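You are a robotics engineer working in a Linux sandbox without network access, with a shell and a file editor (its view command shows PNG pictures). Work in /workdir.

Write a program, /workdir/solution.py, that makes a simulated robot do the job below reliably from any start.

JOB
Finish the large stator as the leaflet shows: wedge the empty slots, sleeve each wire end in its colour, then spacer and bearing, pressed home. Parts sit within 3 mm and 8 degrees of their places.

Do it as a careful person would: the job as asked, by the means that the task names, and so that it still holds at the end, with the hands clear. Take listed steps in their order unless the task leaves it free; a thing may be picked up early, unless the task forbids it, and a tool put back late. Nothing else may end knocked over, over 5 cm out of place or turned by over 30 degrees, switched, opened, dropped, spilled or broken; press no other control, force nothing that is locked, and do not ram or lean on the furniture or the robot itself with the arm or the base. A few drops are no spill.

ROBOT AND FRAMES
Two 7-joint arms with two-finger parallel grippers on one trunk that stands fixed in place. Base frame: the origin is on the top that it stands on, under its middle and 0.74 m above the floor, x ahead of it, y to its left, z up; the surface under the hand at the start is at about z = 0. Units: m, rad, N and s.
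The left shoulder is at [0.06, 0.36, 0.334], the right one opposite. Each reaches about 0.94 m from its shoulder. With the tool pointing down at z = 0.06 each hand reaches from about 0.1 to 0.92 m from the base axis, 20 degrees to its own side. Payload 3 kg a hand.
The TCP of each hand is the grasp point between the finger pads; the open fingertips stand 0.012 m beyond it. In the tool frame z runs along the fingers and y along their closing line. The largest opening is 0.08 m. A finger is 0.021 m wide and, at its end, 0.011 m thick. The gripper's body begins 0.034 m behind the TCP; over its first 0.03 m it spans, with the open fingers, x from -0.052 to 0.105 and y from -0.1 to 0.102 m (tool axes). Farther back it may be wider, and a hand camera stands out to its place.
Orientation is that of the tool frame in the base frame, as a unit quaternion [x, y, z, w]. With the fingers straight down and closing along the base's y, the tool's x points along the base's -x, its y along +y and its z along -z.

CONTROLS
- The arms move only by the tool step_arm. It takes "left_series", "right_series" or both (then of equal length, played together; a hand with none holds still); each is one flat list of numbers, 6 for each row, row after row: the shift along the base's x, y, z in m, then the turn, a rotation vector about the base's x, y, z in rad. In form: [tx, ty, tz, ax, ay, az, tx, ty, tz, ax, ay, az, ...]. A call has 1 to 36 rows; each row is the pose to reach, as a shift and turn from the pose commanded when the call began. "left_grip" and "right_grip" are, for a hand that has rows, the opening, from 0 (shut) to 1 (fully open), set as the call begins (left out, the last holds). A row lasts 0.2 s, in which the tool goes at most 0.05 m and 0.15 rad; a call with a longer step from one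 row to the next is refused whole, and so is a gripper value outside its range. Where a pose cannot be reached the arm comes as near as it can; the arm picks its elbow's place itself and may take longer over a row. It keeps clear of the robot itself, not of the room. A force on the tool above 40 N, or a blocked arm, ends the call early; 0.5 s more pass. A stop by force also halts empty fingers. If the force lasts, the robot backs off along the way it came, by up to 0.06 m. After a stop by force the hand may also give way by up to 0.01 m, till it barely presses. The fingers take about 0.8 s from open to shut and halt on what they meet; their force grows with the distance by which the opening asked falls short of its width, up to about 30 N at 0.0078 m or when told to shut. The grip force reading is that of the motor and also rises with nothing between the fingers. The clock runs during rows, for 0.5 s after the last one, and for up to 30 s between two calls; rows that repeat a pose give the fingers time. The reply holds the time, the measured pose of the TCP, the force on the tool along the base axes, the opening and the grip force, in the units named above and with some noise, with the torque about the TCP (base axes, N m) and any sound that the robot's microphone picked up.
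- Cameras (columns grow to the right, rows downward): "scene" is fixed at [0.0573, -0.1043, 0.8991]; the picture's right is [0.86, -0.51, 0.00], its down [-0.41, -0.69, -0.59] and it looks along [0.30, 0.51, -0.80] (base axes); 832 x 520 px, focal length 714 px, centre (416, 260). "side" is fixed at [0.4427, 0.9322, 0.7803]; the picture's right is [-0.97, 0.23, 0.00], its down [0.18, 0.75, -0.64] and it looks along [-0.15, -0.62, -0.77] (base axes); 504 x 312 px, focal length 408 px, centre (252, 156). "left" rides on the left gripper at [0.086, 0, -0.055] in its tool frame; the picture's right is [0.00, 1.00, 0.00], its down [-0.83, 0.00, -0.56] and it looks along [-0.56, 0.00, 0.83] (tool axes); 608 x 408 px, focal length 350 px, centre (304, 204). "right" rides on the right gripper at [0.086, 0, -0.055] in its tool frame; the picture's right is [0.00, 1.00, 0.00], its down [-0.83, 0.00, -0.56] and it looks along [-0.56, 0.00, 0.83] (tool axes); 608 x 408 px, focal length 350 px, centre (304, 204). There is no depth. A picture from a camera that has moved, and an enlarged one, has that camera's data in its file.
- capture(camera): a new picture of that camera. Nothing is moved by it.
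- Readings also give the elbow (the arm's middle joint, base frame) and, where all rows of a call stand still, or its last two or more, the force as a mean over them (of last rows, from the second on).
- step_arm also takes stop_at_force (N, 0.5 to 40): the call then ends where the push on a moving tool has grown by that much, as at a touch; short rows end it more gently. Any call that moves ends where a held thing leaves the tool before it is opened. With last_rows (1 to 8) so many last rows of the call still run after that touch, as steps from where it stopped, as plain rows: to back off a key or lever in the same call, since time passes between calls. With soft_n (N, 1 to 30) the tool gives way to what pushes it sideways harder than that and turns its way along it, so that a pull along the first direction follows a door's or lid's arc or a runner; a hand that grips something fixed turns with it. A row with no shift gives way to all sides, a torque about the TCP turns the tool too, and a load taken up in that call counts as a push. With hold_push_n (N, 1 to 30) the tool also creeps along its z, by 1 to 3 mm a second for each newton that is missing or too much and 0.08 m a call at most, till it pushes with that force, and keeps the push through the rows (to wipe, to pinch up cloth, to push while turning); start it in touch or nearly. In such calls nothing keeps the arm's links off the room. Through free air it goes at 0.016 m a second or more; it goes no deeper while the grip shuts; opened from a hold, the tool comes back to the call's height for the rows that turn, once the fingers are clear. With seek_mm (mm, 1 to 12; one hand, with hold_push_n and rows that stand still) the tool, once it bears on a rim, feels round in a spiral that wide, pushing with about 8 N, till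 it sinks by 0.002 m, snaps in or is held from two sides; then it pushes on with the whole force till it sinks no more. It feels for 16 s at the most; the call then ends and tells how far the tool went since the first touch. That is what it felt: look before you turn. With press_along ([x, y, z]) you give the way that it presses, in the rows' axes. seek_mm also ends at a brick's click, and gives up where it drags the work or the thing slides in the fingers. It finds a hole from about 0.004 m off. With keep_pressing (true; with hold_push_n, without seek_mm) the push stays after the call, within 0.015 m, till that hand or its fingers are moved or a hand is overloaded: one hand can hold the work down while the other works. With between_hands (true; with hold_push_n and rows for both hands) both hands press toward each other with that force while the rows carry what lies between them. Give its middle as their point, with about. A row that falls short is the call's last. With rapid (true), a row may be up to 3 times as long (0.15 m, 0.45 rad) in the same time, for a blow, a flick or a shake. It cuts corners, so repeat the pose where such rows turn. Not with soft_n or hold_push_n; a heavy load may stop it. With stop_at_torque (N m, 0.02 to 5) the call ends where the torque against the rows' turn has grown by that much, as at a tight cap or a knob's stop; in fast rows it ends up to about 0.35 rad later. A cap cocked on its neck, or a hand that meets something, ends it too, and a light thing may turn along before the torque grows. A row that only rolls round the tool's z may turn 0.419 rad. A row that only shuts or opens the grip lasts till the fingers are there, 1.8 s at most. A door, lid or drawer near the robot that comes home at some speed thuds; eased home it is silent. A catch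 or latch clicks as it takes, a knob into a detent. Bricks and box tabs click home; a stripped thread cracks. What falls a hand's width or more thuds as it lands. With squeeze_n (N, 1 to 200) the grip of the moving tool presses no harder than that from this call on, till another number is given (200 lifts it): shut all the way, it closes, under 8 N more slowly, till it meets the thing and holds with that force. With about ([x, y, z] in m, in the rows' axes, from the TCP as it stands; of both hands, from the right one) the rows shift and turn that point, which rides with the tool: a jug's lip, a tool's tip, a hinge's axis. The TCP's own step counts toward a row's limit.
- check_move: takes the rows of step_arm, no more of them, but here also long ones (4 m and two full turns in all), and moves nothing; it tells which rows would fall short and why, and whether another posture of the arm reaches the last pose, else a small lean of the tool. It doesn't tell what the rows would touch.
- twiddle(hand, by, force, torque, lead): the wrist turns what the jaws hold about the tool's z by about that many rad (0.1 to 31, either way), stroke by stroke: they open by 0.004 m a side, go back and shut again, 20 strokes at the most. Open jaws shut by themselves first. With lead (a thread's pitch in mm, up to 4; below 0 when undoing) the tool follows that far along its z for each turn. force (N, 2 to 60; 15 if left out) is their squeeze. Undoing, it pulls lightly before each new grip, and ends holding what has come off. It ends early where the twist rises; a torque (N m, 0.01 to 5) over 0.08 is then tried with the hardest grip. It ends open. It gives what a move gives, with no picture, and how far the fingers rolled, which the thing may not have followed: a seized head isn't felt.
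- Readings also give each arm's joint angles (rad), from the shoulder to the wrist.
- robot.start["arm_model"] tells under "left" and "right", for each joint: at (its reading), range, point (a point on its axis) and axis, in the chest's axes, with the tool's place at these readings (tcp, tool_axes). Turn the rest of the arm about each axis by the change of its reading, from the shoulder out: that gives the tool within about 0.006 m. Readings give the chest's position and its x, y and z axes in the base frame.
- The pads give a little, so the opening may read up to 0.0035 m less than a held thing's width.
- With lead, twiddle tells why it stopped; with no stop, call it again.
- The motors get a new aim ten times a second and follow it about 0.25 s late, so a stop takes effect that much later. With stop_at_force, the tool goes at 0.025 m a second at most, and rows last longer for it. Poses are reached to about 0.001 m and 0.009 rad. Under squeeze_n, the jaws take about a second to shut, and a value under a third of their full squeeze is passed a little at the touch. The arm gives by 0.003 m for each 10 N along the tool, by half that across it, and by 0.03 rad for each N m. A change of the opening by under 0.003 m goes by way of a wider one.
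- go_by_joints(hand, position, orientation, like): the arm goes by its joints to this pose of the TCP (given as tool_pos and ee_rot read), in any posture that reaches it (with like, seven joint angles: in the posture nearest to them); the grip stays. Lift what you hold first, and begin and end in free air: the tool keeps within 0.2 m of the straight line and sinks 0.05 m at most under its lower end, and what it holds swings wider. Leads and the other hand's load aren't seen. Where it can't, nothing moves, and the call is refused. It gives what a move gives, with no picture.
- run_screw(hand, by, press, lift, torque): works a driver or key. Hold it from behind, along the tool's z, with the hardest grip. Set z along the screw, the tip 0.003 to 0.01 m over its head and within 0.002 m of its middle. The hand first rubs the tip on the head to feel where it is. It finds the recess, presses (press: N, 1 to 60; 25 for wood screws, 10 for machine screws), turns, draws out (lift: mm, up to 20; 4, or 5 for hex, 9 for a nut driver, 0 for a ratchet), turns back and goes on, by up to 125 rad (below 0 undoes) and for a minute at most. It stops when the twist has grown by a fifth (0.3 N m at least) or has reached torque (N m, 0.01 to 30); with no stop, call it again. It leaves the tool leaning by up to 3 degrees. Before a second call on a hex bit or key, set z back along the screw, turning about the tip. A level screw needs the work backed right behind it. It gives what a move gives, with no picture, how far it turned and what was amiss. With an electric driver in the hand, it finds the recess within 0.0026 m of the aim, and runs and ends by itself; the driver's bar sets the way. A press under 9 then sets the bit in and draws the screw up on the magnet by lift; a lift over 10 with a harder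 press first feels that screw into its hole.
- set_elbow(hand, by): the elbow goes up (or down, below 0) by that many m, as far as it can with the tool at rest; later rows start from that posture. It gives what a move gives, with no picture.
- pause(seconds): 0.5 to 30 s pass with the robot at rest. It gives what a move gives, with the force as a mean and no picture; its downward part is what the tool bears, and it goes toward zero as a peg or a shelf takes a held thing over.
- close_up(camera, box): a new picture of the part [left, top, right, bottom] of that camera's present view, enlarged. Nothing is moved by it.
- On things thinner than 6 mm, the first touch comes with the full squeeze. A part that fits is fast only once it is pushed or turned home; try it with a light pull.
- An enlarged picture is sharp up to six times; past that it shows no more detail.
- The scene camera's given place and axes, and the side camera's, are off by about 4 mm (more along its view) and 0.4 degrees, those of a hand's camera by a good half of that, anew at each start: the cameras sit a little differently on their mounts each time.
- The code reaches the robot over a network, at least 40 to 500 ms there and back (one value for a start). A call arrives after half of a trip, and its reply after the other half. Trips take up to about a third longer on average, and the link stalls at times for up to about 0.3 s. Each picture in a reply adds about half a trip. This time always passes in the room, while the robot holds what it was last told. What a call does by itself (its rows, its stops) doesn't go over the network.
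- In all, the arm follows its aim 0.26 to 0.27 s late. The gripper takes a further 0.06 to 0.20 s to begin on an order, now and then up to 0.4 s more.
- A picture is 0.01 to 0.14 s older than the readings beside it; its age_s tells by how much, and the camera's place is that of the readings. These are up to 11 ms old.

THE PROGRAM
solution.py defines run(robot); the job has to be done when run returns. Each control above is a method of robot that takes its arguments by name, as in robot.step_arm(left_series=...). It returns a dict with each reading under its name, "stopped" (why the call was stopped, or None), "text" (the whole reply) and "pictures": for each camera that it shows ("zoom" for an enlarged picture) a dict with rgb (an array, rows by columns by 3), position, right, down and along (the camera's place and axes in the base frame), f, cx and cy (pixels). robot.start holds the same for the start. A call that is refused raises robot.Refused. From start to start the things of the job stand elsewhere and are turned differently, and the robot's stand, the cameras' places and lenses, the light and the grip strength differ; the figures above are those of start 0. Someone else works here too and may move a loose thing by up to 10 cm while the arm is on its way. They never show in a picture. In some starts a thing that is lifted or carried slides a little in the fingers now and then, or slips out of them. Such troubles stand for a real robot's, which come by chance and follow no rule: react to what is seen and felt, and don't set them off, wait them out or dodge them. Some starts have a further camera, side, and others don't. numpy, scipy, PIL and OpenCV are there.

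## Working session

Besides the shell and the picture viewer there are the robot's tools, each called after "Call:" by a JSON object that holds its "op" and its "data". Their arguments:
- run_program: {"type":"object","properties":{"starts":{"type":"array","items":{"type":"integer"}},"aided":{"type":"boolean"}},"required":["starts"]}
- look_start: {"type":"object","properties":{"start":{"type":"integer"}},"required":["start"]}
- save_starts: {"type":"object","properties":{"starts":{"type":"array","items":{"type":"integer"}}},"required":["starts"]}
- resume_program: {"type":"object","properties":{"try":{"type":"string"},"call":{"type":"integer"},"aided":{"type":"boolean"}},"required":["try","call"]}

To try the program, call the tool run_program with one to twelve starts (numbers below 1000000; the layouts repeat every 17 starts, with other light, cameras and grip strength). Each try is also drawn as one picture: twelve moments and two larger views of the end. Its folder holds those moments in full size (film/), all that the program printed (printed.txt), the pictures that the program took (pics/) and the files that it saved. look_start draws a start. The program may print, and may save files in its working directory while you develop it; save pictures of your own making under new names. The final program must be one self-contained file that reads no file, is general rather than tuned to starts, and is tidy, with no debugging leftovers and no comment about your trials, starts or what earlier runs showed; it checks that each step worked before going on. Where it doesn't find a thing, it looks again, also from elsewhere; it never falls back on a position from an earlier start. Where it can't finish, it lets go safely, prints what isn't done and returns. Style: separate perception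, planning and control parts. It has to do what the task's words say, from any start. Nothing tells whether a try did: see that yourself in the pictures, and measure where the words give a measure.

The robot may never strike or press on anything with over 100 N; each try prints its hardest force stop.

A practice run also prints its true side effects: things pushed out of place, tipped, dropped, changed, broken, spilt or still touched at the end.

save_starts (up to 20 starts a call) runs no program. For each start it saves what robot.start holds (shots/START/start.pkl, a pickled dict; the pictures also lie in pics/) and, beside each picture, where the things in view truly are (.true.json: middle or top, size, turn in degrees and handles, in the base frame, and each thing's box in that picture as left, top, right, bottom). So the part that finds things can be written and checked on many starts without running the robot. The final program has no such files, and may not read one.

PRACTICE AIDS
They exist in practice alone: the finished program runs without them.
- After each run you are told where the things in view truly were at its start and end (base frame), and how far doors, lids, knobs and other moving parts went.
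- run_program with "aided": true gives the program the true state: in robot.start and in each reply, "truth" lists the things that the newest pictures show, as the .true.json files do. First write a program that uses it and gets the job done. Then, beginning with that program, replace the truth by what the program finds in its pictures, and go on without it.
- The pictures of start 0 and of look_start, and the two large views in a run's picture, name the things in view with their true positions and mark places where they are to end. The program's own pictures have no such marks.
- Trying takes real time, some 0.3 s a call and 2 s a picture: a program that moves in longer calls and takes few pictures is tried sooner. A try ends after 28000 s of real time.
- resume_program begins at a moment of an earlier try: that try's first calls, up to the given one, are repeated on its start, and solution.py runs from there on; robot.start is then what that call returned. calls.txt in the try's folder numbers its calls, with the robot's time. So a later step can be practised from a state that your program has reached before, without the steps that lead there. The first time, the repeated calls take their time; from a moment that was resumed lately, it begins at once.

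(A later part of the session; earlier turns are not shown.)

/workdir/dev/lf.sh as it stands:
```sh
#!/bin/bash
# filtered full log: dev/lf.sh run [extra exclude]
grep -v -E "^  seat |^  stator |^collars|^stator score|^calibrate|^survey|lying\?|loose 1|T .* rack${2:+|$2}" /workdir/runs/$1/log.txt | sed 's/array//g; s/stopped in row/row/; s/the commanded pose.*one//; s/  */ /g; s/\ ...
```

Call:
{"op": "run_program", "data": {"starts": [0,1,2,3,4,6,7,8], "aided": true}}

```text
start 0: the program ran to its end; ended at 912 s after 394 calls; force stops 0; side effects: none; picture: runs/033_start0/film.png
truly, at the start (base frame, m): red sleeve middle [0.407, 0.211, 0.03], turned -78.0 degrees; yellow sleeve middle [0.424, 0.133, 0.03], turned -78.0 degrees; blue sleeve middle [0.398, 0.25, 0.03], turned -78.0 degrees; black sleeve middle [0.415, 0.172, 0.03], turned -78.0 degrees; slot wedge middle [0.414, 0.618, 0.02], turned -110.0 degrees; slot wedge middle [0.4, 0.581, 0.02], turned -110.0 degrees; slot wedge middle [0.386, 0.543, 0.02], turned -110.0 degrees; slot wedge middle [0.373, 0.506, 0.02], turned -110.0 degrees; brass spacer middle [0.215, 0.593, 0.006], turned 100.0 degrees; shielded bearing middle [0.463, 0.315, 0.005], turned -26.0 degrees; large stator middle [0.36, 0.37, 0.061], turned -90.0 degrees; wedge rack middle [0.393, 0.562, 0.008], turned -110.0 degrees; upper motor cover middle [0.415, -0.055, 0.021], turned -70.0 degrees; cover screw middle [0.505, -0.235, 0.041], turned -90.0 degrees; stator leaflet middle [0.641, 0.367, 0.133], turned -89.0 degrees; ceiling fan motor leaflet middle [0.637, -0.28, 0.133], turned -90.0 degrees
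truly, at the end (base frame, m): red sleeve middle [0.407, 0.211, 0.03], turned -78.0 degrees; yellow sleeve middle [0.424, 0.132, 0.03], turned -78.0 degrees; blue sleeve middle [0.379, 0.341, 0.09], turned 21.0 degrees; black sleeve middle [0.416, 0.172, 0.03], turned -78.0 degrees; slot wedge middle [0.52, 0.608, 0.006], turned 136.0 degrees; slot wedge middle [0.4, 0.581, 0.02], turned -110.0 degrees; slot wedge middle [0.386, 0.543, 0.02], turned -110.0 degrees; slot wedge middle [0.36, 0.426, 0.059], turned -89.0 degrees; brass spacer middle [0.215, 0.593, 0.006], turned 100.0 degrees; shielded bearing middle [0.463, 0.315, 0.005], turned -26.0 degrees; yellow screwdriver middle [0.505, -0.332, 0.083], turned -90.0 degrees; folded blue shorts middle [0.33, 0.883, 0.024], turned -89.0 degrees; folded grey shorts middle [0.324, 0.874, 0.008], turned -91.0 degrees; cover screw middle [0.505, -0.295, 0.041], turned -90.0 degrees
wedge at 90 degrees: forced
blue sleeve: forced
blue sleeve: the grip missed
blue sleeve: the grip missed
blue sleeve: the part is not where it was seen
blue sleeve: the part is not seen in its seat
blue sleeve: no part for it is found
Not done: blue sleeve, brass spacer

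start 1: the program ran to its end; ended at 748 s after 348 calls; force stops 0; side effects: none; picture: runs/033_start1/film.png
truly, at the start (base frame, m): red sleeve middle [0.43, 0.293, 0.03], turned -106.0 degrees; yellow sleeve middle [0.408, 0.216, 0.03], turned -106.0 degrees; blue sleeve middle [0.442, 0.331, 0.03], turned -106.0 degrees; black sleeve middle [0.419, 0.254, 0.03], turned -106.0 degrees; slot wedge middle [0.154, 0.647, 0.02], turned -56.0 degrees; slot wedge middle [0.176, 0.613, 0.02], turned -56.0 degrees; slot wedge middle [0.198, 0.58, 0.02], turned -56.0 degrees; slot wedge middle [0.22, 0.547, 0.02], turned -56.0 degrees; brass spacer middle [0.419, 0.579, 0.006], turned -38.0 degrees; shielded bearing middle [0.267, 0.333, 0.005], turned 28.0 degrees; ceiling fan motor leaflet middle [0.637, -0.18, 0.133], turned -90.0 degrees; cover screw middle [0.505, -0.135, 0.041], turned -90.0 degrees; upper motor cover middle [0.415, 0.045, 0.021], turned -70.0 degrees; yellow screwdriver middle [0.505, -0.232, 0.083], turned -90.0 degrees; cover screw middle [0.505, -0.165, 0.041], turned -90.0 degrees; cover screw middle [0.505, -0.195, 0.041], turned -90.0 degrees
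truly, at the end (base frame, m): red sleeve middle [0.431, 0.293, 0.03], turned -106.0 degrees; yellow sleeve middle [0.334, 0.444, 0.094], turned -126.0 degrees; blue sleeve middle [0.442, 0.331, 0.03], turned -106.0 degrees; black sleeve middle [0.419, 0.254, 0.03], turned -106.0 degrees; slot wedge middle [0.36, 0.415, 0.059], turned -90.0 degrees; slot wedge middle [0.176, 0.613, 0.02], turned -56.0 degrees; slot wedge middle [0.198, 0.58, 0.02], turned -56.0 degrees; slot wedge middle [0.22, 0.547, 0.02], turned -56.0 degrees; brass spacer middle [0.36, 0.47, 0.083], turned -58.0 degrees; shielded bearing middle [0.36, 0.47, 0.094], turned -68.0 degrees; yellow screwdriver middle [0.505, -0.232, 0.083], turned -90.0 degrees; wound stator middle [0.45, -0.39, 0.061], turned -90.0 degrees
wedge at 270 degrees: forced
yellow sleeve: forced
yellow sleeve: the part is not where it was seen
steel bearing: forced
The stator is finished.

start 2: the program ran to its end; ended at 521 s after 247 calls; force stops 0; side effects: none; picture: runs/033_start2/film.png
truly, at the start (base frame, m): red sleeve middle [0.386, 0.192, 0.03], turned -102.0 degrees; yellow sleeve middle [0.37, 0.113, 0.03], turned -102.0 degrees; blue sleeve middle [0.394, 0.231, 0.03], turned -102.0 degrees; black sleeve middle [0.378, 0.152, 0.03], turned -102.0 degrees; slot wedge middle [0.286, 0.617, 0.02], turned -80.0 degrees; slot wedge middle [0.293, 0.577, 0.02], turned -80.0 degrees; slot wedge middle [0.3, 0.538, 0.02], turned -80.0 degrees; slot wedge middle [0.307, 0.499, 0.02], turned -80.0 degrees; brass spacer middle [0.449, 0.543, 0.006], turned -64.0 degrees; shielded bearing middle [0.297, 0.165, 0.005], turned -20.0 degrees; large stator middle [0.36, 0.37, 0.061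], turned -90.0 degrees; upper motor cover middle [0.415, -0.055, 0.021], turned -70.0 degrees; sleeve rack middle [0.382, 0.172, 0.014], turned -102.0 degrees; stator leaflet middle [0.611, 0.42, 0.133], turned -86.0 degrees; wedge rack middle [0.297, 0.558, 0.008], turned -80.0 degrees; ceiling fan motor leaflet middle [0.637, -0.28, 0.133], turned -90.0 degrees
truly, at the end (base frame, m): red sleeve middle [0.387, 0.192, 0.03], turned -102.0 degrees; yellow sleeve middle [0.37, 0.114, 0.03], turned -102.0 degrees; blue sleeve middle [0.386, 0.344, 0.094], turned -56.0 degrees; black sleeve middle [0.378, 0.153, 0.03], turned -102.0 degrees; slot wedge middle [0.36, 0.425, 0.059], turned -90.0 degrees; slot wedge middle [0.293, 0.578, 0.02], turned -80.0 degrees; slot wedge middle [0.3, 0.538, 0.02], turned -80.0 degrees; slot wedge middle [0.307, 0.499, 0.02], turned -80.0 degrees; brass spacer middle [0.36, 0.37, 0.083], turned 96.0 degrees; shielded bearing middle [0.297, 0.165, 0.005], turned -20.0 degrees; yellow screwdriver middle [0.505, -0.332, 0.083], turned -90.0 degrees; folded blue shorts middle [0.33, 0.883, 0.024], turned -89.0 degrees; folded grey shorts middle [0.324, 0.874, 0.008], turned -91.0 degrees; cover screw middle [0.505, -0.295, 0.041], turned -90.0 degrees
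wedge at 90 degrees: forced
blue sleeve: forced
brass spacer: forced
The stator is finished.

start 3: the program ran to its end; ended at 889 s after 331 calls; force stops 0; side effects: none; picture: runs/033_start3/film.png
truly, at the start (base frame, m): red sleeve middle [0.155, 0.009, 0.03], turned -55.0 degrees; yellow sleeve middle [0.2, -0.056, 0.03], turned -55.0 degrees; blue sleeve middle [0.132, 0.042, 0.03], turned -55.0 degrees; black sleeve middle [0.178, -0.024, 0.03], turned -55.0 degrees; slot wedge middle [0.187, 0.283, 0.02], turned -86.0 degrees; slot wedge middle [0.19, 0.243, 0.02], turned -86.0 degrees; slot wedge middle [0.193, 0.203, 0.02], turned -86.0 degrees; slot wedge middle [0.196, 0.163, 0.02], turned -86.0 degrees; brass spacer middle [0.396, 0.227, 0.006], turned -20.0 degrees; shielded bearing middle [0.344, -0.072, 0.005], turned -5.0 degrees; stator leaflet middle [0.579, 0.084, 0.133], turned -88.0 degrees; large stator middle [0.31, 0.12, 0.061], turned -90.0 degrees; folded blue shorts middle [0.28, 0.633, 0.024], turned -89.0 degrees; folded grey shorts middle [0.274, 0.624, 0.008], turned -91.0 degrees
truly, at the end (base frame, m): red sleeve middle [0.284, 0.145, 0.094], turned -19.0 degrees; yellow sleeve middle [0.2, -0.056, 0.03], turned -55.0 degrees; black sleeve middle [0.177, -0.023, 0.03], turned -55.0 degrees; slot wedge middle [0.187, 0.283, 0.02], turned -86.0 degrees; slot wedge middle [0.19, 0.243, 0.02], turned -86.0 degrees; slot wedge middle [0.31, 0.065, 0.059], turned -90.0 degrees; brass spacer middle [0.31, 0.12, 0.083], turned -47.0 degrees; shielded bearing middle [0.344, -0.072, 0.005], turned -5.0 degrees; large stator middle [0.31, 0.12, 0.061], turned -90.0 degrees; wedge rack middle [0.191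, 0.223, 0.008], turned -86.0 degrees; sleeve rack middle [0.166, -0.007, 0.014], turned -55.0 degrees; stator leaflet middle [0.579, 0.084, 0.133], turned -88.0 degrees
wedge at 270 degrees: there is no clear way for the arm
wedge at 270 degrees: there is no clear way for the arm
red sleeve: forced
brass spacer: the part is not where it was seen
brass spacer: forced
Clearing the hands: there is no clear way for the arm
The stator is finished.

start 4: the program ran to its end; ended at 793 s after 281 calls; force stops 0; side effects: none; picture: runs/033_start4/film.png
truly, at the start (base frame, m): red sleeve middle [0.232, 0.312, 0.03], turned -100.0 degrees; yellow sleeve middle [0.218, 0.233, 0.03], turned -100.0 degrees; blue sleeve middle [0.239, 0.351, 0.03], turned -100.0 degrees; black sleeve middle [0.225, 0.273, 0.03], turned -100.0 degrees; slot wedge middle [0.208, 0.633, 0.02], turned -60.0 degrees; slot wedge middle [0.228, 0.599, 0.02], turned -60.0 degrees; slot wedge middle [0.248, 0.564, 0.02], turned -60.0 degrees; slot wedge middle [0.268, 0.529, 0.02], turned -60.0 degrees; brass spacer middle [0.459, 0.452, 0.006], turned -109.0 degrees; shielded bearing middle [0.446, 0.261, 0.005], turned 62.0 degrees; large stator middle [0.36, 0.37, 0.061], turned -90.0 degrees; sleeve rack middle [0.228, 0.292, 0.014], turned -100.0 degrees; wedge rack middle [0.238, 0.581, 0.008], turned -60.0 degrees; stator leaflet middle [0.634, 0.37, 0.133], turned -90.0 degrees; upper motor cover middle [0.415, -0.055, 0.021], turned -70.0 degrees
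truly, at the end (base frame, m): red sleeve middle [0.316, 0.378, 0.09], turned -168.0 degrees; yellow sleeve middle [0.218, 0.233, 0.03], turned -100.0 degrees; blue sleeve middle [0.239, 0.351, 0.03], turned -100.0 degrees; black sleeve middle [0.225, 0.273, 0.03], turned -100.0 degrees; slot wedge middle [0.342, 0.482, 0.002], turned -83.0 degrees; slot wedge middle [0.228, 0.599, 0.02], turned -60.0 degrees; slot wedge middle [0.248, 0.564, 0.02], turned -60.0 degrees; slot wedge middle [0.268, 0.529, 0.02], turned -60.0 degrees; brass spacer middle [0.459, 0.452, 0.006], turned -109.0 degrees; shielded bearing middle [0.446, 0.261, 0.005], turned 62.0 degrees; yellow screwdriver middle [0.505, -0.332, 0.083], turned -90.0 degrees; folded blue shorts middle [0.33, 0.883, 0.024], turned -89.0 degrees; folded grey shorts middle [0.324, 0.874, 0.008], turned -91.0 degrees; cover screw middle [0.505, -0.295, 0.041], turned -90.0 degrees
wedge at 90 degrees: forced
wedge at 90 degrees: neither hand can bring the part there
wedge at 90 degrees: neither hand can bring the part there
wedge at 90 degrees: neither hand can bring the part there
red sleeve: forced
red sleeve: no part for it is found
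red sleeve: no part for it is found
Not done: wedge at 90 degrees, red sleeve, brass spacer

start 6: the program ran to its end; ended at 798 s after 293 calls; force stops 0; side effects: none; picture: runs/033_start6/film.png
truly, at the start (base frame, m): red sleeve middle [0.277, -0.061, 0.03], turned -100.0 degrees; yellow sleeve middle [0.263, -0.139, 0.03], turned -100.0 degrees; blue sleeve middle [0.284, -0.021, 0.03], turned -100.0 degrees; black sleeve middle [0.27, -0.1, 0.03], turned -100.0 degrees; slot wedge middle [0.346, 0.384, 0.02], turned -110.0 degrees; slot wedge middle [0.332, 0.346, 0.02], turned -110.0 degrees; slot wedge middle [0.318, 0.308, 0.02], turned -110.0 degrees; slot wedge middle [0.304, 0.271, 0.02], turned -110.0 degrees; brass spacer middle [0.415, 0.2, 0.006], turned -56.0 degrees; shielded bearing middle [0.396, -0.054, 0.005], turned -134.0 degrees; stator leaflet middle [0.564, 0.139, 0.133], turned -88.0 degrees; large stator middle [0.31, 0.12, 0.061], turned -90.0 degrees; wedge rack middle [0.325, 0.327, 0.008], turned -110.0 degrees; folded blue shorts middle [0.28, 0.633, 0.024], turned -89.0 degrees; sleeve rack middle [0.274, -0.08, 0.014], turned -100.0 degrees; folded grey shorts middle [0.274, 0.624, 0.008], turned -91.0 degrees
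truly, at the end (base frame, m): red sleeve middle [0.277, -0.059, 0.03], turned -100.0 degrees; yellow sleeve middle [0.288, 0.035, 0.007], turned 138.0 degrees; blue sleeve middle [0.285, -0.02, 0.03], turned -100.0 degrees; black sleeve middle [0.27, -0.099, 0.03], turned -100.0 degrees; slot wedge middle [0.361, 0.284, 0.002], turned -120.0 degrees; slot wedge middle [0.332, 0.346, 0.02], turned -110.0 degrees; slot wedge middle [0.318, 0.309, 0.02], turned -110.0 degrees; slot wedge middle [0.304, 0.271, 0.02], turned -110.0 degrees; brass spacer middle [0.415, 0.2, 0.006], turned -56.0 degrees; shielded bearing middle [0.396, -0.054, 0.005], turned -134.0 degrees; large stator middle [0.31, 0.12, 0.061], turned -90.0 degrees; sleeve rack middle [0.274, -0.079, 0.014], turned -100.0 degrees; stator leaflet middle [0.564, 0.139, 0.133], turned -88.0 degrees; wedge rack middle [0.325, 0.327, 0.008], turned -110.0 degrees; large red bearing middle [0.215, -0.29, 0.006], turned -90.0 degrees; upper motor cover middle [0.365, -0.305, 0.021], turned -70.0 degrees
wedge at 270 degrees: forced
wedge at 270 degrees: neither hand can bring the part there
wedge at 270 degrees: neither hand can bring the part there
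wedge at 270 degrees: neither hand can bring the part there
yellow sleeve: forced
yellow sleeve: the grip missed
yellow sleeve: the grip missed
Clearing the hands: there is no clear way for the arm
Not done: wedge at 270 degrees, yellow sleeve, brass spacer, steel bearing

start 7: the program ran to its end; ended at 860 s after 327 calls; force stops 0; side effects: none; picture: runs/033_start7/film.png
truly, at the start (base frame, m): red sleeve middle [0.141, 0.064, 0.03], turned -55.0 degrees; yellow sleeve middle [0.187, -0.001, 0.03], turned -55.0 degrees; blue sleeve middle [0.118, 0.097, 0.03], turned -55.0 degrees; black sleeve middle [0.164, 0.031, 0.03], turned -55.0 degrees; slot wedge middle [0.272, 0.431, 0.02], turned -82.0 degrees; slot wedge middle [0.277, 0.392, 0.02], turned -82.0 degrees; slot wedge middle [0.283, 0.352, 0.02], turned -82.0 degrees; slot wedge middle [0.288, 0.312, 0.02], turned -82.0 degrees; brass spacer middle [0.126, 0.256, 0.006], turned -32.0 degrees; shielded bearing middle [0.347, 0.344, 0.005], turned 73.0 degrees; stator leaflet middle [0.524, 0.142, 0.133], turned -88.0 degrees; wedge rack middle [0.28, 0.372, 0.008], turned -82.0 degrees; folded blue shorts middle [0.28, 0.683, 0.024], turned -89.0 degrees; large stator middle [0.31, 0.17, 0.061], turned -90.0 degrees; folded grey shorts middle [0.274, 0.674, 0.008], turned -91.0 degrees
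truly, at the end (base frame, m): red sleeve middle [0.14, 0.064, 0.03], turned -55.0 degrees; yellow sleeve middle [0.186, -0.001, 0.03], turned -55.0 degrees; blue sleeve middle [0.336, 0.144, 0.094], turned 100.0 degrees; black sleeve middle [0.163, 0.032, 0.03], turned -55.0 degrees; slot wedge middle [0.272, 0.431, 0.02], turned -83.0 degrees; slot wedge middle [0.277, 0.392, 0.02], turned -83.0 degrees; slot wedge middle [0.282, 0.352, 0.02], turned -82.0 degrees; slot wedge middle [0.31, 0.115, 0.059], turned 90.0 degrees; brass spacer middle [0.122, 0.273, 0.006], turned -49.0 degrees; shielded bearing middle [0.34, 0.413, 0.005], turned 76.0 degrees; cover screw middle [0.455, -0.435, 0.041], turned -90.0 degrees; folded blue shorts middle [0.28, 0.683, 0.024], turned -89.0 degrees; ceiling fan motor leaflet middle [0.587, -0.48, 0.133], turned -90.0 degrees
wedge at 270 degrees: forced
wedge at 270 degrees: the part is not seen in its seat
blue sleeve: forced
brass spacer: the grip missed
brass spacer: neither hand can bring the part there
brass spacer: neither hand can bring the part there
brass spacer: neither hand can bring the part there
Not done: brass spacer

start 8: the program ran to its end; ended at 994 s after 451 calls; force stops 0; side effects: none; picture: runs/033_start8/film.png
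truly, at the start (base frame, m): red sleeve middle [0.286, -0.002, 0.03], turned -84.0 degrees; yellow sleeve middle [0.294, -0.081, 0.03], turned -84.0 degrees; blue sleeve middle [0.282, 0.038, 0.03], turned -84.0 degrees; black sleeve middle [0.29, -0.041, 0.03], turned -84.0 degrees; slot wedge middle [0.304, 0.46, 0.02], turned -94.0 degrees; slot wedge middle [0.301, 0.42, 0.02], turned -94.0 degrees; slot wedge middle [0.299, 0.38, 0.02], turned -94.0 degrees; slot wedge middle [0.296, 0.34, 0.02], turned -94.0 degrees; brass spacer middle [0.353, 0.012, 0.006], turned 69.0 degrees; shielded bearing middle [0.469, 0.077, 0.005], turned -8.0 degrees; stator leaflet middle [0.636, 0.133, 0.133], turned -90.0 degrees; folded blue shorts middle [0.33, 0.683, 0.024], turned -89.0 degrees; folded grey shorts middle [0.324, 0.674, 0.008], turned -91.0 degrees; wedge rack middle [0.3, 0.4, 0.008], turned -94.0 degrees; large stator middle [0.36, 0.17, 0.061], turned -90.0 degrees; sleeve rack middle [0.288, -0.021, 0.014], turned -84.0 degrees
truly, at the end (base frame, m): red sleeve middle [0.286, -0.002, 0.03], turned -84.0 degrees; yellow sleeve middle [0.335, 0.144, 0.094], turned 41.0 degrees; blue sleeve middle [0.282, 0.038, 0.03], turned -84.0 degrees; black sleeve middle [0.29, -0.041, 0.03], turned -84.0 degrees; slot wedge middle [0.36, 0.115, 0.059], turned -90.0 degrees; slot wedge middle [0.461, 0.27, 0.014], turned -63.0 degrees; slot wedge middle [0.409, 0.019, 0.014], turned -93.0 degrees; slot wedge middle [0.296, 0.34, 0.02], turned -94.0 degrees; brass spacer middle [0.364, 0.129, 0.08], turned 32.0 degrees; shielded bearing middle [0.469, 0.077, 0.005], turned -8.0 degrees; yellow screwdriver middle [0.505, -0.532, 0.083], turned -90.0 degrees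; cover screw middle [0.505, -0.435, 0.041], turned -90.0 degrees; folded blue shorts middle [0.33, 0.683, 0.024], turned -89.0 degrees
wedge at 270 degrees: forced
wedge at 270 degrees: neither hand can bring the part there
yellow sleeve: forced
brass spacer: forced
wedge at 270 degrees: something is in the way (stopped in row 16 (left hand): the force on the tool changed by as much as was asked; the commanded pose now lies on the row's line, as far along as the tool got)
wedge at 270 degrees: the part does not go in
brass spacer: no part for it is found
Not done: wedge at 270 degrees, brass spacer
```

```bash
cd /workdir; for s in 0 1 2 3; do echo "=== $s"; W=150 dev/lf.sh 033_start$s "pose-aim|held0|HEARD|other posture"; done
```

```text
=== 0
STRESS {'white': 1, 'blue': 1, 'brass': 1}
 wedge at 90 degrees left 1.75 tilt 12 12 w 3 t 42.3
 part white 0.89 1.0 [1.67 0.2 0.] [0.09 0.28 0.56]
 pick err [-0.49 -0.27 -0.52] False [0.2 0.9 -0.8]
 part white 0.83 1.0 [0.03 0.17 -0.1] [0.23 0.01 -0.]
 width 0.0019 [0.9 0.7 -0.1]
FORCED DROP white [0.388 0.466 0.18]
 T slot wedge [0.52, 0.608, 0.006] 136.0 90
SETBACK wedge at 90 degrees forced t 98.1 tcp [0.388 0.466 0.18] w 0.0495
 guesses [(0.59, 'L', ([0.294, 0.397])), (0.51, 'L', ([0.346, 0.448])), (0.42, 'L', ([0.37, 0.447])), (0.4, 'L', ([0.307, 0.421]))]
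 loose 3 white [0.32, 0.31] 0.32 [0.295 0.394 0.008] axis [-0.1 -0.91 0.4] y [-0.99 0.12 0.02]
 loose 3 white [0.26, 0.22] 0.33 [0.344 0.449 -0.001] axis [-0.86 -0.1 -0.5] y [-0.11 0.99 0.]
 guesses [(0.77, 'U', ([0.373, 0.504])), (0.5, 'U', ([0.449, 0.316])), (0.49, 'U', ([0.469, 0.325])), (0.48, 'L', ([0.289, 0.338]))]
 loose 3 white [0.73] 1.0 [0.372 0.505 0.02] axis [0.03 0.01 1.] y [-0.93 0.37 0.03]
 T slot wedge [0.52, 0.608, 0.006] 136.0 90
 wedge at 90 degrees left 1.82 tilt -12 -12 w 11 t 208.1
 part white 0.87 1.0 [0.65 0.57 0.] [-0.09 -0.06 0.77]
 pick err [0.18 0.66 0.16] False [-0.1 -0.3 0.1]
 part white 0.81 1.0 [-0.01 0.16 0.14] [0.23 -0. 0.31]
 width 0.0102 [-0.8 0.3 0.2]
 held wedge False (0.93, ([0.03, 0.05, 0.03]), ([0., -0.2, 0.])) (0.93, ([0.04, 0.04, 0.03]), ([0., -0.3, 0.]))
 TRUE-est [0.2 -0. -0.1] tilt 0 est tilt 0.1
 entry [0. 0.] [0.04 -0.12 -3.51] False [-0.5 -0.5 -0.1]
 down [0.04 -0.22 -6.11] False [0.5 -0.1 0.]
 blue sleeve left 0.99 tilt 6 6 w 7 t 249.2
 part blue 0.77 1.0 [0.86 0.04 0.] [-0.51 -0.92 -0.]
 pick err [-0.8 -0.33 0.37] False [0.1 0.2 -0.3]
 part blue 0.72 1.0 [-0.05 0.05 0.01] [-0.12 -0.22 -0.]
 width 0.0056 [-0.6 0.9 -0.5]
FORCED DROP blue [0.396 0.292 0.179]
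 T blue sleeve [0.384, 0.291, 0.008] -25.0 109
 T slot wedge [0.52, 0.608, 0.006] 136.0 90
SETBACK blue sleeve forced t 275.9 tcp [0.396 0.292 0.179] w 0.0495
 guesses [(0.66, 'L', ([0.384, 0.291])), (0.57, 'U', ([0.382, 0.277])), (0.39, 'U', ([0.385, 0.299])), (0.0, 'L', ([0.381, 0.31]))]
 loose 3 blue [0.53] 1.0 [0.384 0.291 0.009] axis [0.13 0.93 0.35] y [-0.99 0.14 0.]
 T blue sleeve [0.384, 0.291, 0.008] -25.0 109
 T slot wedge [0.52, 0.608, 0.006] 136.0 90
RELOCATE blue sleeve left 9.88 tilt 35 35 w 7 t 341.6
 part blue 0.61 1.0 [0.36 0.13 -0.] [0.01 0.09 -0.25]
 pick err [0.25 0.52 0.65] False [-0.6 0.2 -0.1]
 part blue 0.54 1.0 [-0.06 -0.1 -1.24] [0. 0.03 -0.07]
 width 0.0 [-0.3 0.5 0.1]
SETBACK blue sleeve the grip missed t 388.2 tcp [0.384 0.284 0.026] w 0.0168
 guesses [(0.67, 'L', ([0.384, 0.29])), (0.57, 'U', ([0.383, 0.277])), (0.48, 'U', ([0.386, 0.3])), (0.0, 'L', ([0.382, 0.31]))]
 loose 3 blue [0.56] 1.0 [0.384 0.291 0.008] axis [0.14 0.93 0.33] y [-0.99 0.15 0.]
 T blue sleeve [0.384, 0.291, 0.008] -25.0 109
 T slot wedge [0.52, 0.608, 0.006] 136.0 90
RELOCATE blue sleeve left 9.44 tilt 34 34 w 7 t 452.1
 part blue 0.54 1.0 [0.24 0.02 -0.] [-0.01 -0.05 0.15]
 pick err [-0.21 1.05 -0.67] False [-0.2 0.4 -0.2]
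 part blue 0.43 1.0 [-0.13 -0.17 -2.09] [0.01 0.06 -0.17]
 width 0.0003 [-0.1 -1.9 5.5]
SETBACK blue sleeve the grip missed t 491.8 tcp [0.384 0.284 0.024] w 0.0167
 guesses [(0.69, 'L', ([0.381, 0.29])), (0.55, 'U', ([0.379, 0.276])), (0.39, 'U', ([0.383, 0.298])), (0.03, 'L', ([0.375, 0.278]))]
 loose 3 blue [0.57] 1.0 [0.381 0.289 0.008] axis [0.18 0.94 0.3] y [-0.98 0.19 0.]
 T blue sleeve [0.381, 0.29, 0.008] -53.0 107
 T slot wedge [0.52, 0.608, 0.006] 136.0 90
RELOCATE blue sleeve left 8.73 tilt 33 33 w 7 t 553.1
 part blue 0.37 1.0 [0.07 0.48 0.] [-0.01 -0.08 0.24]
 pick err [-0.11 0.43 0.2] False [0.2 0.3 0.3]
 part blue 0.31 1.0 [0.23 -0.54 -1.47] [0.03 0.15 -0.48]
SETBACK blue sleeve the part is not where it was seen t 588.0 tcp [0.378 0.282 0.023] w 0.0171
 guesses [(0.66, 'L', ([0.38, 0.29])), (0.52, 'U', ([0.378, 0.276])), (0.38, 'U', ([0.382, 0.298])), (0.17, 'L', ([0.382, 0.302]))]
 loose 3 blue [0.52] 1.0 [0.38 0.29 0.009] axis [0.2 0.96 0.2] y [-0.98 0.21 0.]
 T blue sleeve [0.381, 0.29, 0.008] -53.0 107
 T slot wedge [0.52, 0.608, 0.006] 136.0 90
RELOCATE blue sleeve left 9.3 tilt -25 -25 w 7 t 657.3
 part blue 0.67 1.0 [0.06 -0.63 0.01] [0.04 0.25 1.74]
 pick err [0.01 0.36 -1.21] False [-0.6 0. -0.6]
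 part blue 0.55 1.0 [0.09 -0.43 0.23] [0.01 0.07 -0.33]
 width 0.0049 [0.6 -1.1 1.1]
 refused [-0.686 -0.735 1.272 2.84 0.422 0.801 1.62] [0.761 -0.289 -0.033 2.781 0.054 1.079 -3.047]
 put err [0.5 -0.6 -0.84]
 blue sleeve left 4.6 tilt 46 -55 w 7 side t 733.8
 part blue 0.72 1.0 [-1.89 2.53 0.] [0.07 -0.05 0.44]
 pick err [0.27 -0.12 -0.25] True [-0.9 -1.2 -0.2]
 part blue 0.65 1.0 [0.03 -0.1 0.73] [-0.02 0.01 -0.1]
 width 0.0054 [0.1 0.2 0.4]
 held sleeve False (0.76, ([0.01, 0.2, 0.15]), ([-0.1, 1.4, 0.])) (0.75, ([-0.07, 0.21, -0.13]), ([-0.1, -0.7, -0.]))
 TRUE-est [-3.2 -2.3 1.4] tilt 12 est tilt 1.3
 entry [0. 0.] [-0.8 1.05 -4.78] False [-0.7 0.5 -0.4]
 held sleeve True (0.66, ([0.05, -0.05, 0.1]), ([0., 0.7, 0.])) (0.85, ([1.16, -0.04, -1.75]), ([-0.1, -22.8, -0.]))
 TRUE-est [-3. -2.1 1.7] tilt 13 est tilt 0.9
 aside [-0.6 0.72 -10.07]
 down [-1.18 -1.9 -30.67] True [-3.5 -0.3 0.]
SETBACK blue sleeve the part is not seen in its seat t 786.3 tcp [0.394 0.352 0.179] w 0.0228
 guesses [(0.23, 'L', ([0.38, 0.346])), (0.0, 'L', ([0.261, 0.166])), (0.11, 'L', ([0.391, 0.345]))]
 guesses [(0.68, 'U', ([0.378, 0.313])), (0.23, 'L', ([0.377, 0.302])), (0.0, 'L', ([0.255, 0.161])), (0.02, 'L', ([0.385, 0.333]))]
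 loose 3 blue [0.26] 0.33 [0.379 0.318 0.031] axis [-0.01 -0.06 1.] y [0. -1. -0.06]
 guesses [(0.6, 'L', ([0.378, 0.349])), (0.25, 'L', ([0.39, 0.345])), (0.0, 'L', ([0.26, 0.164])), (0.0, 'L', ([0.384, 0.363]))]
 loose 3 blue [0.3] 0.33 [0.377 0.365 0.06] axis [-0.06 0.98 -0.19] y [-1. -0.07 -0.01]
 guesses [(0.0, 'L', ([0.258, 0.162])), (0.18, 'L', ([0.376, 0.338])), (0.03, 'L', ([0.392, 0.357]))]
 T slot wedge [0.52, 0.608, 0.006] 136.0 90
SETBACK blue sleeve no part for it is found t 899.3 tcp [0.32 0.28 0.357] w 0.0799
END ['blue sleeve', 'brass spacer'] t 912.1
=== 1
STRESS {'white': 1, 'yellow': 1, 'steel': 1}
 wedge at 270 degrees left 1.83 tilt 18 18 w 3 t 49.8
 part white 0.92 1.0 [-1.74 -1.17 -0.] [0.17 -0.22 0.02]
 pick err [0.24 -0.73 -0.06] False [-0.3 0.2 0.6]
 part white 0.91 1.0 [-0.43 -0.37 1.12] [0.06 -0.13 -0.05]
 width 0.0018 [0. 0. 0.4]
FORCED DROP white [0.254 0.593 0.179]
SETBACK wedge at 270 degrees forced t 107.1 tcp [0.253 0.593 0.179] w 0.0497
 guesses [(0.63, 'U', ([0.256, 0.59])), (0.58, 'L', ([0.42, 0.514])), (0.57, 'L', ([0.294, 0.512])), (0.45, 'L', ([0.396, 0.55]))]
 loose 3 white [0.78] 1.0 [0.255 0.595 0.014] axis [-0.04 -0.08 1.] y [-0.92 -0.38 -0.07]
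 wedge at 270 degrees left 2.83 tilt -18 -18 w 11 t 178.4
 part white 0.93 1.0 [-0.46 -1.16 0.] [-0.16 -0.09 -0.31]
 pick err [-0.18 -0.11 -0.01] False [-0.2 0.6 -0.6]
 part white 0.81 1.0 [-0.1 0.21 0.2] [-0.35 -0.06 -0.24]
 width 0.0102 [0.8 0. -0.8]
 held wedge False (0.73, ([0.09, 0.15, 0.17]), ([-0.1, -0.4, 0.])) (0.77, ([0.51, 0.15, 0.87]), ([-0.1, -3.2, 0.]))
 TRUE-est [-0.1 -0.4 0.3] tilt 1 est tilt 0.4
 entry [0. 0.] [-0.24 -0.14 -3.83] False [-0.5 -0.8 -0.2]
 down [-0.15 -0.04 -5.83] False [-0.1 0.1 -0.3]
 yellow sleeve left 1.54 tilt -12 -12 w 7 t 223.7
 part yellow 0.73 1.0 [0.18 1.77 0.] [-1.51 0.3 0.]
 pick err [0.47 0.1 0.08] False [0. -0.3 -0.1]
 part yellow 0.57 1.0 [-0.33 -0.91 -0.9] [0.24 -0.45 0.01]
 width 0.0055 [-0.2 0.8 0.6]
FORCED DROP yellow [0.407 0.245 0.181]
SETBACK yellow sleeve forced t 251.1 tcp [0.408 0.246 0.181] w 0.0505
 guesses [(0.34, 'U', ([0.406, 0.247])), (0.0, 'L', ([0.421, 0.583])), (0.0, 'U', ([0.409, 0.577])), (0.1, 'L', ([0.337, 0.433]))]
 guesses [(0.84, 'U', ([0.406, 0.246])), (0.24, 'L', ([0.407, 0.237])), (0.0, 'L', ([0.411, 0.215])), (0.09, 'L', ([0.329, 0.435]))]
 loose 3 yellow [0.78] 0.98 [0.406 0.245 0.029] axis [-0. 0. 1.] y [-0.5 0.87 -0.]
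 yellow sleeve left 3.74 tilt -18 -18 w 7 t 330.8
 part yellow 0.55 0.33 [-0.3 -0.59 0.] [-0.31 0.93 0.]
 pick err [-0.25 -0.02 0.43] False [0. -0.4 0.]
 part yellow 0.48 0.33 [0.25 0.21 0.24] [-0.23 0.15 0.]
SETBACK yellow sleeve the part is not where it was seen t 354.1 tcp [0.406 0.244 0.046] w 0.0164
 guesses [(0.69, 'U', ([0.406, 0.245])), (0.06, 'L', ([0.413, 0.587])), (0.01, 'U', ([0.426, 0.569])), (0.09, 'L', ([0.338, 0.432]))]
 loose 3 yellow [0.74] 1.0 [0.406 0.245 0.029] axis [-0. 0.01 1.] y [0.87 0.5 -0.]
 yellow sleeve left 3.72 tilt 18 18 w 7 t 427.0
 part yellow 0.68 1.0 [0.48 0.36 0.] [0. -0.27 0.]
 pick err [-0.49 0.22 -0.48] False [-0.1 0.2 0.1]
 part yellow 0.64 1.0 [0.11 0.05 -0.27] [0.06 -0.23 0.]
 width 0.0057 [0. 0.2 -0.1]
 held sleeve False (0.56, ([-0.02, 0.11, 0.08]), ([-0.3, -0.1, -0.])) (0.58, ([-0.04, 0.09, 0.19]), ([-0.3, -0.2, -0.]))
 TRUE-est [-0.1 -0.1 0.8] tilt 1 est tilt 0.2
 entry [0. 0.] [0.29 0.38 -4.28] False [0. 0.5 0.4]
 held sleeve True (0.54, ([-0.04, -0.01, 0.12]), ([-0.1, -0., -0.])) (0.56, ([-0.05, -0.02, 0.19]), ([-0.1, -0.2, 0.]))
 TRUE-est [-0.6 -0.1 1.5] tilt 1 est tilt 0.3
 aside [0.27 0.51 -10.5]
 down [-0.3 0.09 -36.9] False [0.2 -0.2 0.2]
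 brass spacer left 1.05 tilt 18 18 w 22 t 480.6
 part brass 0.79 1.0 [-1.8 0.51 0.] [0. -0. -0.]
 pick err [-0.2 0.36 0.64] False [-1. 0.4 -0.9]
 part brass 0.72 1.0 [-0.31 0.03 0.77] [0. 0. -0.]
 width 0.0205 [0.1 -0.3 -0.3]
 held spacer False (0.6, ([-0.05, 0.18, -0.]), ([0., 0.6, -0.])) (0.6, ([-0.05, 0.18, -0.]), ([0., 0.6, -0.]))
 TRUE-est [0.1 0. -0.2] tilt 0 est tilt 0.6
 entry [0. 0.] [0.08 -0.87 -0.95] True [-1.2 -0.3 -0.1]
 held spacer True (0.57, ([0.06, 0.02, -0.08]), ([0., -0.4, 0.])) (0.59, ([0.07, 0.02, -0.07]), ([0., -0.5, 0.]))
 TRUE-est [0.4 -0.5 -0.3] tilt 1 est tilt 0.7
 entry [0. 0.] [-0.01 0.8 -1.01] True [0.1 -0.1 0.6]
 held spacer True (0.6, ([-0.03, -0.02, 0.04]), ([0., 0.2, 0.])) (0.6, ([-0.03, -0.02, 0.04]), ([0., 0.2, -0.]))
 TRUE-est [0.2 0. -0.9] tilt 0 est tilt 0.1
 entry [1.2 0.] [1.75 -0.07 0.32] True [-0.2 0.2 0.5]
 held spacer True (0.58, ([0.04, 0.01, -0.05]), ([0., -0.2, 0.])) (0.59, ([0.05, 0., -0.05]), ([0., -0.3, 0.]))
 TRUE-est [0.9 0.2 -1.1] tilt 1 est tilt 0.6
 entry [-1.2 0.] [-0.75 0.1 -3.4] False [2.6 0.1 0.5]
 down [-0.49 0.01 -29.3] False [3.5 0.1 0.3]
press brass spacer 0.08 True False tilt 0
 steel bearing left 3.21 tilt 40 40 w 32 t 572.5
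 part steel 0.69 1.0 [0.13 -0.69 -0.] [-0. -0. 0.]
 pick err [0.77 -0.54 -0.54] False [-0.6 0.1 0.2]
 part steel 0.69 1.0 [0.02 -0.03 -1.3] [-0. -0. 0.]
 width 0.0306 [-0.5 0.5 -0.5]
FORCED DROP steel [0.312 0.371 0.186]
 T shielded bearing [0.331, 0.378, 0.005] -138.0 180
SETBACK steel bearing forced t 599.8 tcp [0.312 0.371 0.186] w 0.0506
 steel bearing left 5.24 tilt 40 40 w 32 t 636.3
 part steel 0.66 1.0 [0.47 -0.77 -0.] [-0. 0. 0.]
 pick err [0.13 0.06 -0.54] False [0.1 -0.6 -0.3]
 part steel 0.68 1.0 [-0.01 -0.07 -1.36] [-0. -0. 0.]
 width 0.0305 [-0.3 -0.2 1.1]
 held bearing False (0.59, ([-0., 0.09, -0.06]), ([0., 0.5, 0.])) (0.72, ([-3.8, 0.21, 4.62]), ([0., 1.9, 0.]))
 TRUE-est [-0.9 0.2 1.6] tilt 180 est tilt 0.6
 entry [0. 0.] [-0.13 -0.16 -3.43] False [-0.7 -0.7 0.1]
 down [0.02 0.14 -20.13] False [-0.5 -0.1 0.3]
press steel bearing 0.33 True False tilt 12
END [] t 748.2
=== 2
STRESS {'white': 1, 'blue': 1, 'brass': 1}
 wedge at 90 degrees left 1.75 tilt 12 12 w 3 t 40.9
 part white 0.92 1.0 [0.61 -1.07 -0.] [0.08 -0.32 -0.03]
 pick err [-0.17 -0.07 -0.12] False [0. 0.2 0.9]
 part white 0.93 1.0 [-0.05 0.03 0.07] [0.04 -0.01 -0.11]
 width 0.0019 [0.6 0.1 -0.9]
FORCED DROP white [0.348 0.497 0.18]
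SETBACK wedge at 90 degrees forced t 96.3 tcp [0.348 0.497 0.18] w 0.0497
 guesses [(0.57, 'U', ([0.35, 0.496])), (0.51, 'L', ([0.295, 0.398])), (0.5, 'L', ([0.346, 0.449])), (0.42, 'L', ([0.37, 0.448]))]
 loose 3 white [0.73] 1.0 [0.349 0.5 0.013] axis [-0.06 -0.07 1.] y [-0.99 -0.08 -0.07]
 wedge at 90 degrees left 4.65 tilt -23 -23 w 11 t 163.7
 part white 0.84 1.0 [-0.66 -1.11 -0.] [-0.18 0.09 -2.38]
 pick err [-0.05 0.06 -0.69] False [-0.1 0.1 0.8]
 part white 0.77 1.0 [-0.17 0.62 0.44] [0. 0.02 0.23]
 width 0.0103 [0.3 -0.6 0.2]
 held wedge False (0.75, ([0.08, 0.32, -0.07]), ([-0.1, -1.2, 0.])) (0.72, ([0.38, 0.35, 0.25]), ([-0.1, -3.1, 0.]))
 TRUE-est [-0.1 -0.8 0.1] tilt 1 est tilt 1.2
 entry [0. 0.] [0.03 0.2 -3.47] False [-0.3 0.1 0.3]
 down [0.63 0.1 -5.77] False [0. -0.8 0.2]
 blue sleeve left 1.28 tilt 0 0 w 7 t 206.7
 part blue 0.75 1.0 [0.41 -1.44 0.] [-0.66 1.15 0.]
 pick err [-0.53 0.07 -0.7] False [-0.9 0.8 0.3]
 part blue 0.73 1.0 [-0.37 -0.2 -0.54] [0.02 -0. -0.]
 width 0.0057 [-0.8 -0.6 0.3]
FORCED DROP blue [0.396 0.285 0.181]
SETBACK blue sleeve forced t 231.5 tcp [0.396 0.285 0.18] w 0.05
 guesses [(0.7, 'U', ([0.395, 0.285])), (0.09, 'L', ([0.384, 0.344])), (0.05, 'L', ([0.377, 0.337])), (0.0, 'L', ([0.398, 0.34]))]
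 loose 3 blue [0.77] 0.98 [0.396 0.285 0.016] axis [0. 0. 1.] y [0.5 0.87 -0.]
 blue sleeve left 1.84 tilt -18 -18 w 7 t 298.3
 part blue 0.75 1.0 [0.18 -0.38 -0.] [0.82 1.14 -0.]
 pick err [0.24 -0.29 0.17] False [0.3 0.3 -1.]
 part blue 0.64 1.0 [0.57 -0.45 0.52] [0.48 0.45 -0.]
 width 0.0052 [0.3 0.5 0.7]
 held sleeve False (0.64, ([-0.14, 0.08, -0.3]), ([-0., 0.5, 0.])) (0.64, ([-0.15, 0.09, -0.31]), ([0., 0.6, 0.]))
 TRUE-est [-0.7 -0.3 -0.2] tilt 2 est tilt 0.4
 entry [0. 0.] [0.52 -0.71 -3.77] False [-0.3 0.1 -0.6]
 held sleeve True (0.53, ([-0.02, 0.03, -0.02]), ([-0.1, 0.2, 0.])) (0.65, ([-1.18, 0.05, 0.3]), ([-0.1, 13.6, 0.]))
 TRUE-est [-0.7 0.7 -0.3] tilt 1 est tilt 0.1
 aside [0.33 0.13 -9.65]
 down [0.26 0.06 -36.15] False [-0.5 -0.4 1.8]
 brass spacer left 1.28 tilt -12 -12 w 22 t 348.6
 part brass 0.76 1.0 [-0.06 1.01 0.01] [-0. -0. -0.]
 pick err [0.56 0.54 -0.03] False [0.1 -0.1 -0.8]
 part brass 0.76 1.0 [-0.33 0.12 0.32] [0. 0. 0.]
 width 0.0207 [0.2 0.3 -0.1]
FORCED DROP brass [0.427 0.453 0.179]
 T brass spacer [0.427, 0.46, 0.006] 126.0 180
SETBACK brass spacer forced t 378.8 tcp [0.427 0.453 0.179] w 0.0494
 brass spacer left 1.22 tilt 12 12 w 22 t 414.6
 part brass 0.84 1.0 [-0.51 0.62 -0.] [-0. 0. 0.]
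 pick err [0.01 0.16 0.38] False [-0.7 0.2 0.2]
 part brass 0.77 1.0 [0.16 0.13 -0.5] [0. -0. 0.]
 width 0.0205 [-0.2 0.4 -0.4]
 held spacer False (0.54, ([0.01, -0.01, 0.09]), ([0.1, -0.4, 0.])) (0.5, ([-0.02, 0.08, 0.13]), ([-0., -0.1, 0.]))
 TRUE-est [-0.3 -0.1 0.7] tilt 180 est tilt 0.4
 entry [0. 0.] [0.3 0.14 -3.89] False [-0.4 0.8 -0.1]
 down [0.1 0.11 -30.29] False [0.6 0.3 0.2]
press brass spacer 0.16 True False tilt 18
END [] t 521.2
=== 3
STRESS {'white': 1, 'red': 1, 'brass': 1}
 wedge at 270 degrees right 4.06 tilt 0 0 w 3 t 51.9
 no route left [0.846, -0.209, 0.049, 2.695, -0.319, 0.916, -0.621] [0.85, 0.25, -2.15, 1.95, 0.2, 1.3, -0.8]
SETBACK wedge at 270 degrees there is no clear way for the arm t 51.9 tcp [0.308 0.109 0.187] w 0.0799
 wedge at 270 degrees right 4.06 tilt 0 0 w 3 t 125.7
 no route left [0.848, -0.213, 0.044, 2.697, -0.319, 0.915, -0.627] [0.85, 0.25, -2.15, 1.95, 0.2, 1.3, -0.8]
SETBACK wedge at 270 degrees there is no clear way for the arm t 125.7 tcp [0.309 0.11 0.188] w 0.0799
 wedge at 270 degrees right 4.06 tilt 0 0 w 3 t 200.4
 part white 0.96 1.0 [0.16 -0.34 -0.] [0.02 -0.41 -0.02]
 pick err [-0.54 -0.29 0.3] False [0.2 -0.5 -0.1]
 part white 0.88 1.0 [-0.15 -0.03 0.22] [0.14 0.05 0.19]
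 width 0.0021 [0.2 0.1 0.]
 held wedge False (0.9, ([0.05, 0.04, -0.11]), ([-0., -0.5, -0.])) (0.9, ([-0.01, 0.04, -0.33]), ([-0., 0.1, 0.]))
 TRUE-est [0.9 0.4 -0.3] tilt 1 est tilt 0.4
 entry [0. 0.] [0.47 -0.12 -3.59] False [-0.2 0.1 0.4]
 down [0.47 0.18 -5.69] False [0.9 0.5 -0.1]
 red sleeve right 1.18 tilt 0 0 w 7 t 308.7
 part red 0.81 1.0 [0.43 -1.57 0.] [0.6 1.02 0.]
 pick err [-0.04 0.25 0.2] False [0.7 0.1 0.4]
 part red 0.78 1.0 [-0.22 0.1 -0.31] [0.03 0.07 0.]
 width 0.0059 [-0.1 0.4 0.2]
FORCED DROP red [0.318 0.127 0.264]
 T red sleeve [0.436, 0.274, 0.003] -38.0 90
SETBACK red sleeve forced t 345.3 tcp [0.319 0.126 0.263] w 0.0495
 guesses [(0.75, 'L', ([0.436, 0.274])), (0.38, 'U', ([0.426, 0.264])), (0.37, 'U', ([0.441, 0.282])), (0.12, 'L', ([0.277, 0.138]))]
 loose 3 red [0.75] 1.0 [0.436 0.274 0.003] axis [0.61 0.79 -0.] y [-0.79 0.61 0.]
 T red sleeve [0.436, 0.274, 0.003] -38.0 90
RELOCATE red sleeve left 7.86 tilt -7 -7 w 32 side t 429.7
 part red 0.75 1.0 [0.69 -0.46 0.01] [-0. 0. 0.2]
 pick err [-0.09 0.1 0.7] True [0.1 -0.1 0.7]
 part red 0.72 1.0 [-0.77 0.26 1.] [-0. 0. -0.34]
 width 0.0313 [0.4 0.2 0.2]
 put err [-0.6 -0.29 -2.47]
 red sleeve left 4.33 tilt 40 -50 w 7 side t 497.3
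 part red 0.86 1.0 [-1.11 2.77 -0.01] [0. -0. -11.3]
 pick err [0.46 -0. 0.16] True [0. -0.3 0.4]
 part red 0.79 1.0 [-0.23 0.25 0.27] [0. -0. -0.21]
 width 0.0057 [-0.5 0.1 0.2]
 held sleeve False (0.85, ([-0.05, -0.02, -0.01]), ([0., 0.2, 0.])) (0.87, ([-0.02, -0.02, -0.15]), ([0., -1.2, -0.]))
 TRUE-est [0.5 0.5 0.1] tilt 1 est tilt 0.5
 entry [0. 0.] [-0.39 0.63 -4.53] False [-0.1 0.6 0.1]
 held sleeve True (0.77, ([0.02, 0.06, 0.15]), ([-0.1, 1.2, 0.])) (0.86, ([0.58, 0.11, -0.86]), ([-0.1, -11.4, -0.]))
 TRUE-est [-0.3 -0.4 -0.3] tilt 1 est tilt 1.1
 aside [0.78 -0.71 -9.7]
 down [-0.19 -0.03 -37.] False [0.2 -0.1 -0.5]
 brass spacer left 0.88 tilt 6 6 w 22 t 556.4
 part brass 0.0 0.0 [4.2 -7. 0.] [0. 0. 0.]
SETBACK brass spacer the part is not where it was seen t 571.7 tcp [0.397 0.228 0.066] w 0.0315
 brass spacer left 1.19 tilt 0 0 w 22 t 618.8
 part brass 0.8 0.17 [-0.15 -0.44 0.] [0. -0. 0.]
 pick err [-0.05 0.04 0.3] False [0.4 1.2 -0.2]
 part brass 0.78 0.17 [-0.06 0.06 0.11] [-0. -0. -0.]
 width 0.0205 [0. -0.5 -0.4]
FORCED DROP brass [0.376 0.245 0.18]
SETBACK brass spacer forced t 658.5 tcp [0.376 0.245 0.18] w 0.0499
 guesses [(0.43, 'U', ([0.356, 0.185])), (0.36, 'U', ([0.266, 0.184])), (0.3, 'L', ([0.316, 0.19])), (0.3, 'L', ([0.128, 0.058]))]
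 loose 3 brass [0.28] 1.0 [0.356 0.184 0.005] axis [0. 0.03 1.] y [-0. 1. -0.03]
 loose 3 brass [0.2] 0.88 [0.263 0.183 0.002] axis [-0.33 0.2 0.92] y [0.5 0.86 -0.01]
 guesses [(0.91, 'U', ([0.376, 0.245])), (0.64, 'L', ([0.362, 0.189])), (0.49, 'L', ([0.362, 0.175])), (0.44, 'L', ([0.375, 0.242]))]
 loose 3 brass [0.82] 1.0 [0.376 0.245 0.005] axis [-0.05 -0.07 1.] y [-0. 1. 0.07]
 brass spacer left 1.12 tilt 0 0 w 22 t 787.9
 part brass 0.79 1.0 [-0.34 0.02 0.01] [0. 0. -0.]
 pick err [0.15 0.18 0.4] False [-0.5 -0.2 0.4]
 part brass 0.76 1.0 [0.96 0.55 1.73] [0. -0. 0.]
 width 0.0209 [-0.4 0.4 0.8]
 held spacer False (0.73, ([-0.06, -0.05, -0.11]), ([-0., 0.7, 0.])) (0.73, ([-0.06, -0.05, -0.1]), ([-0., 0.7, 0.]))
 TRUE-est [-0.2 -0.1 -0.5] tilt 0 est tilt 0.7
 entry [0. 0.] [0.09 -0.01 -1.68] True [1.2 0. -0.3]
press brass spacer -0.04 True False tilt 0
 no route left [0.988, -0.271, -0.084, 2.768, -0.473, 0.836, -0.833] [0.85, 0.25, -2.15, 1.95, 0.2, 1.3, -0.8]
END [] t 888.1
```

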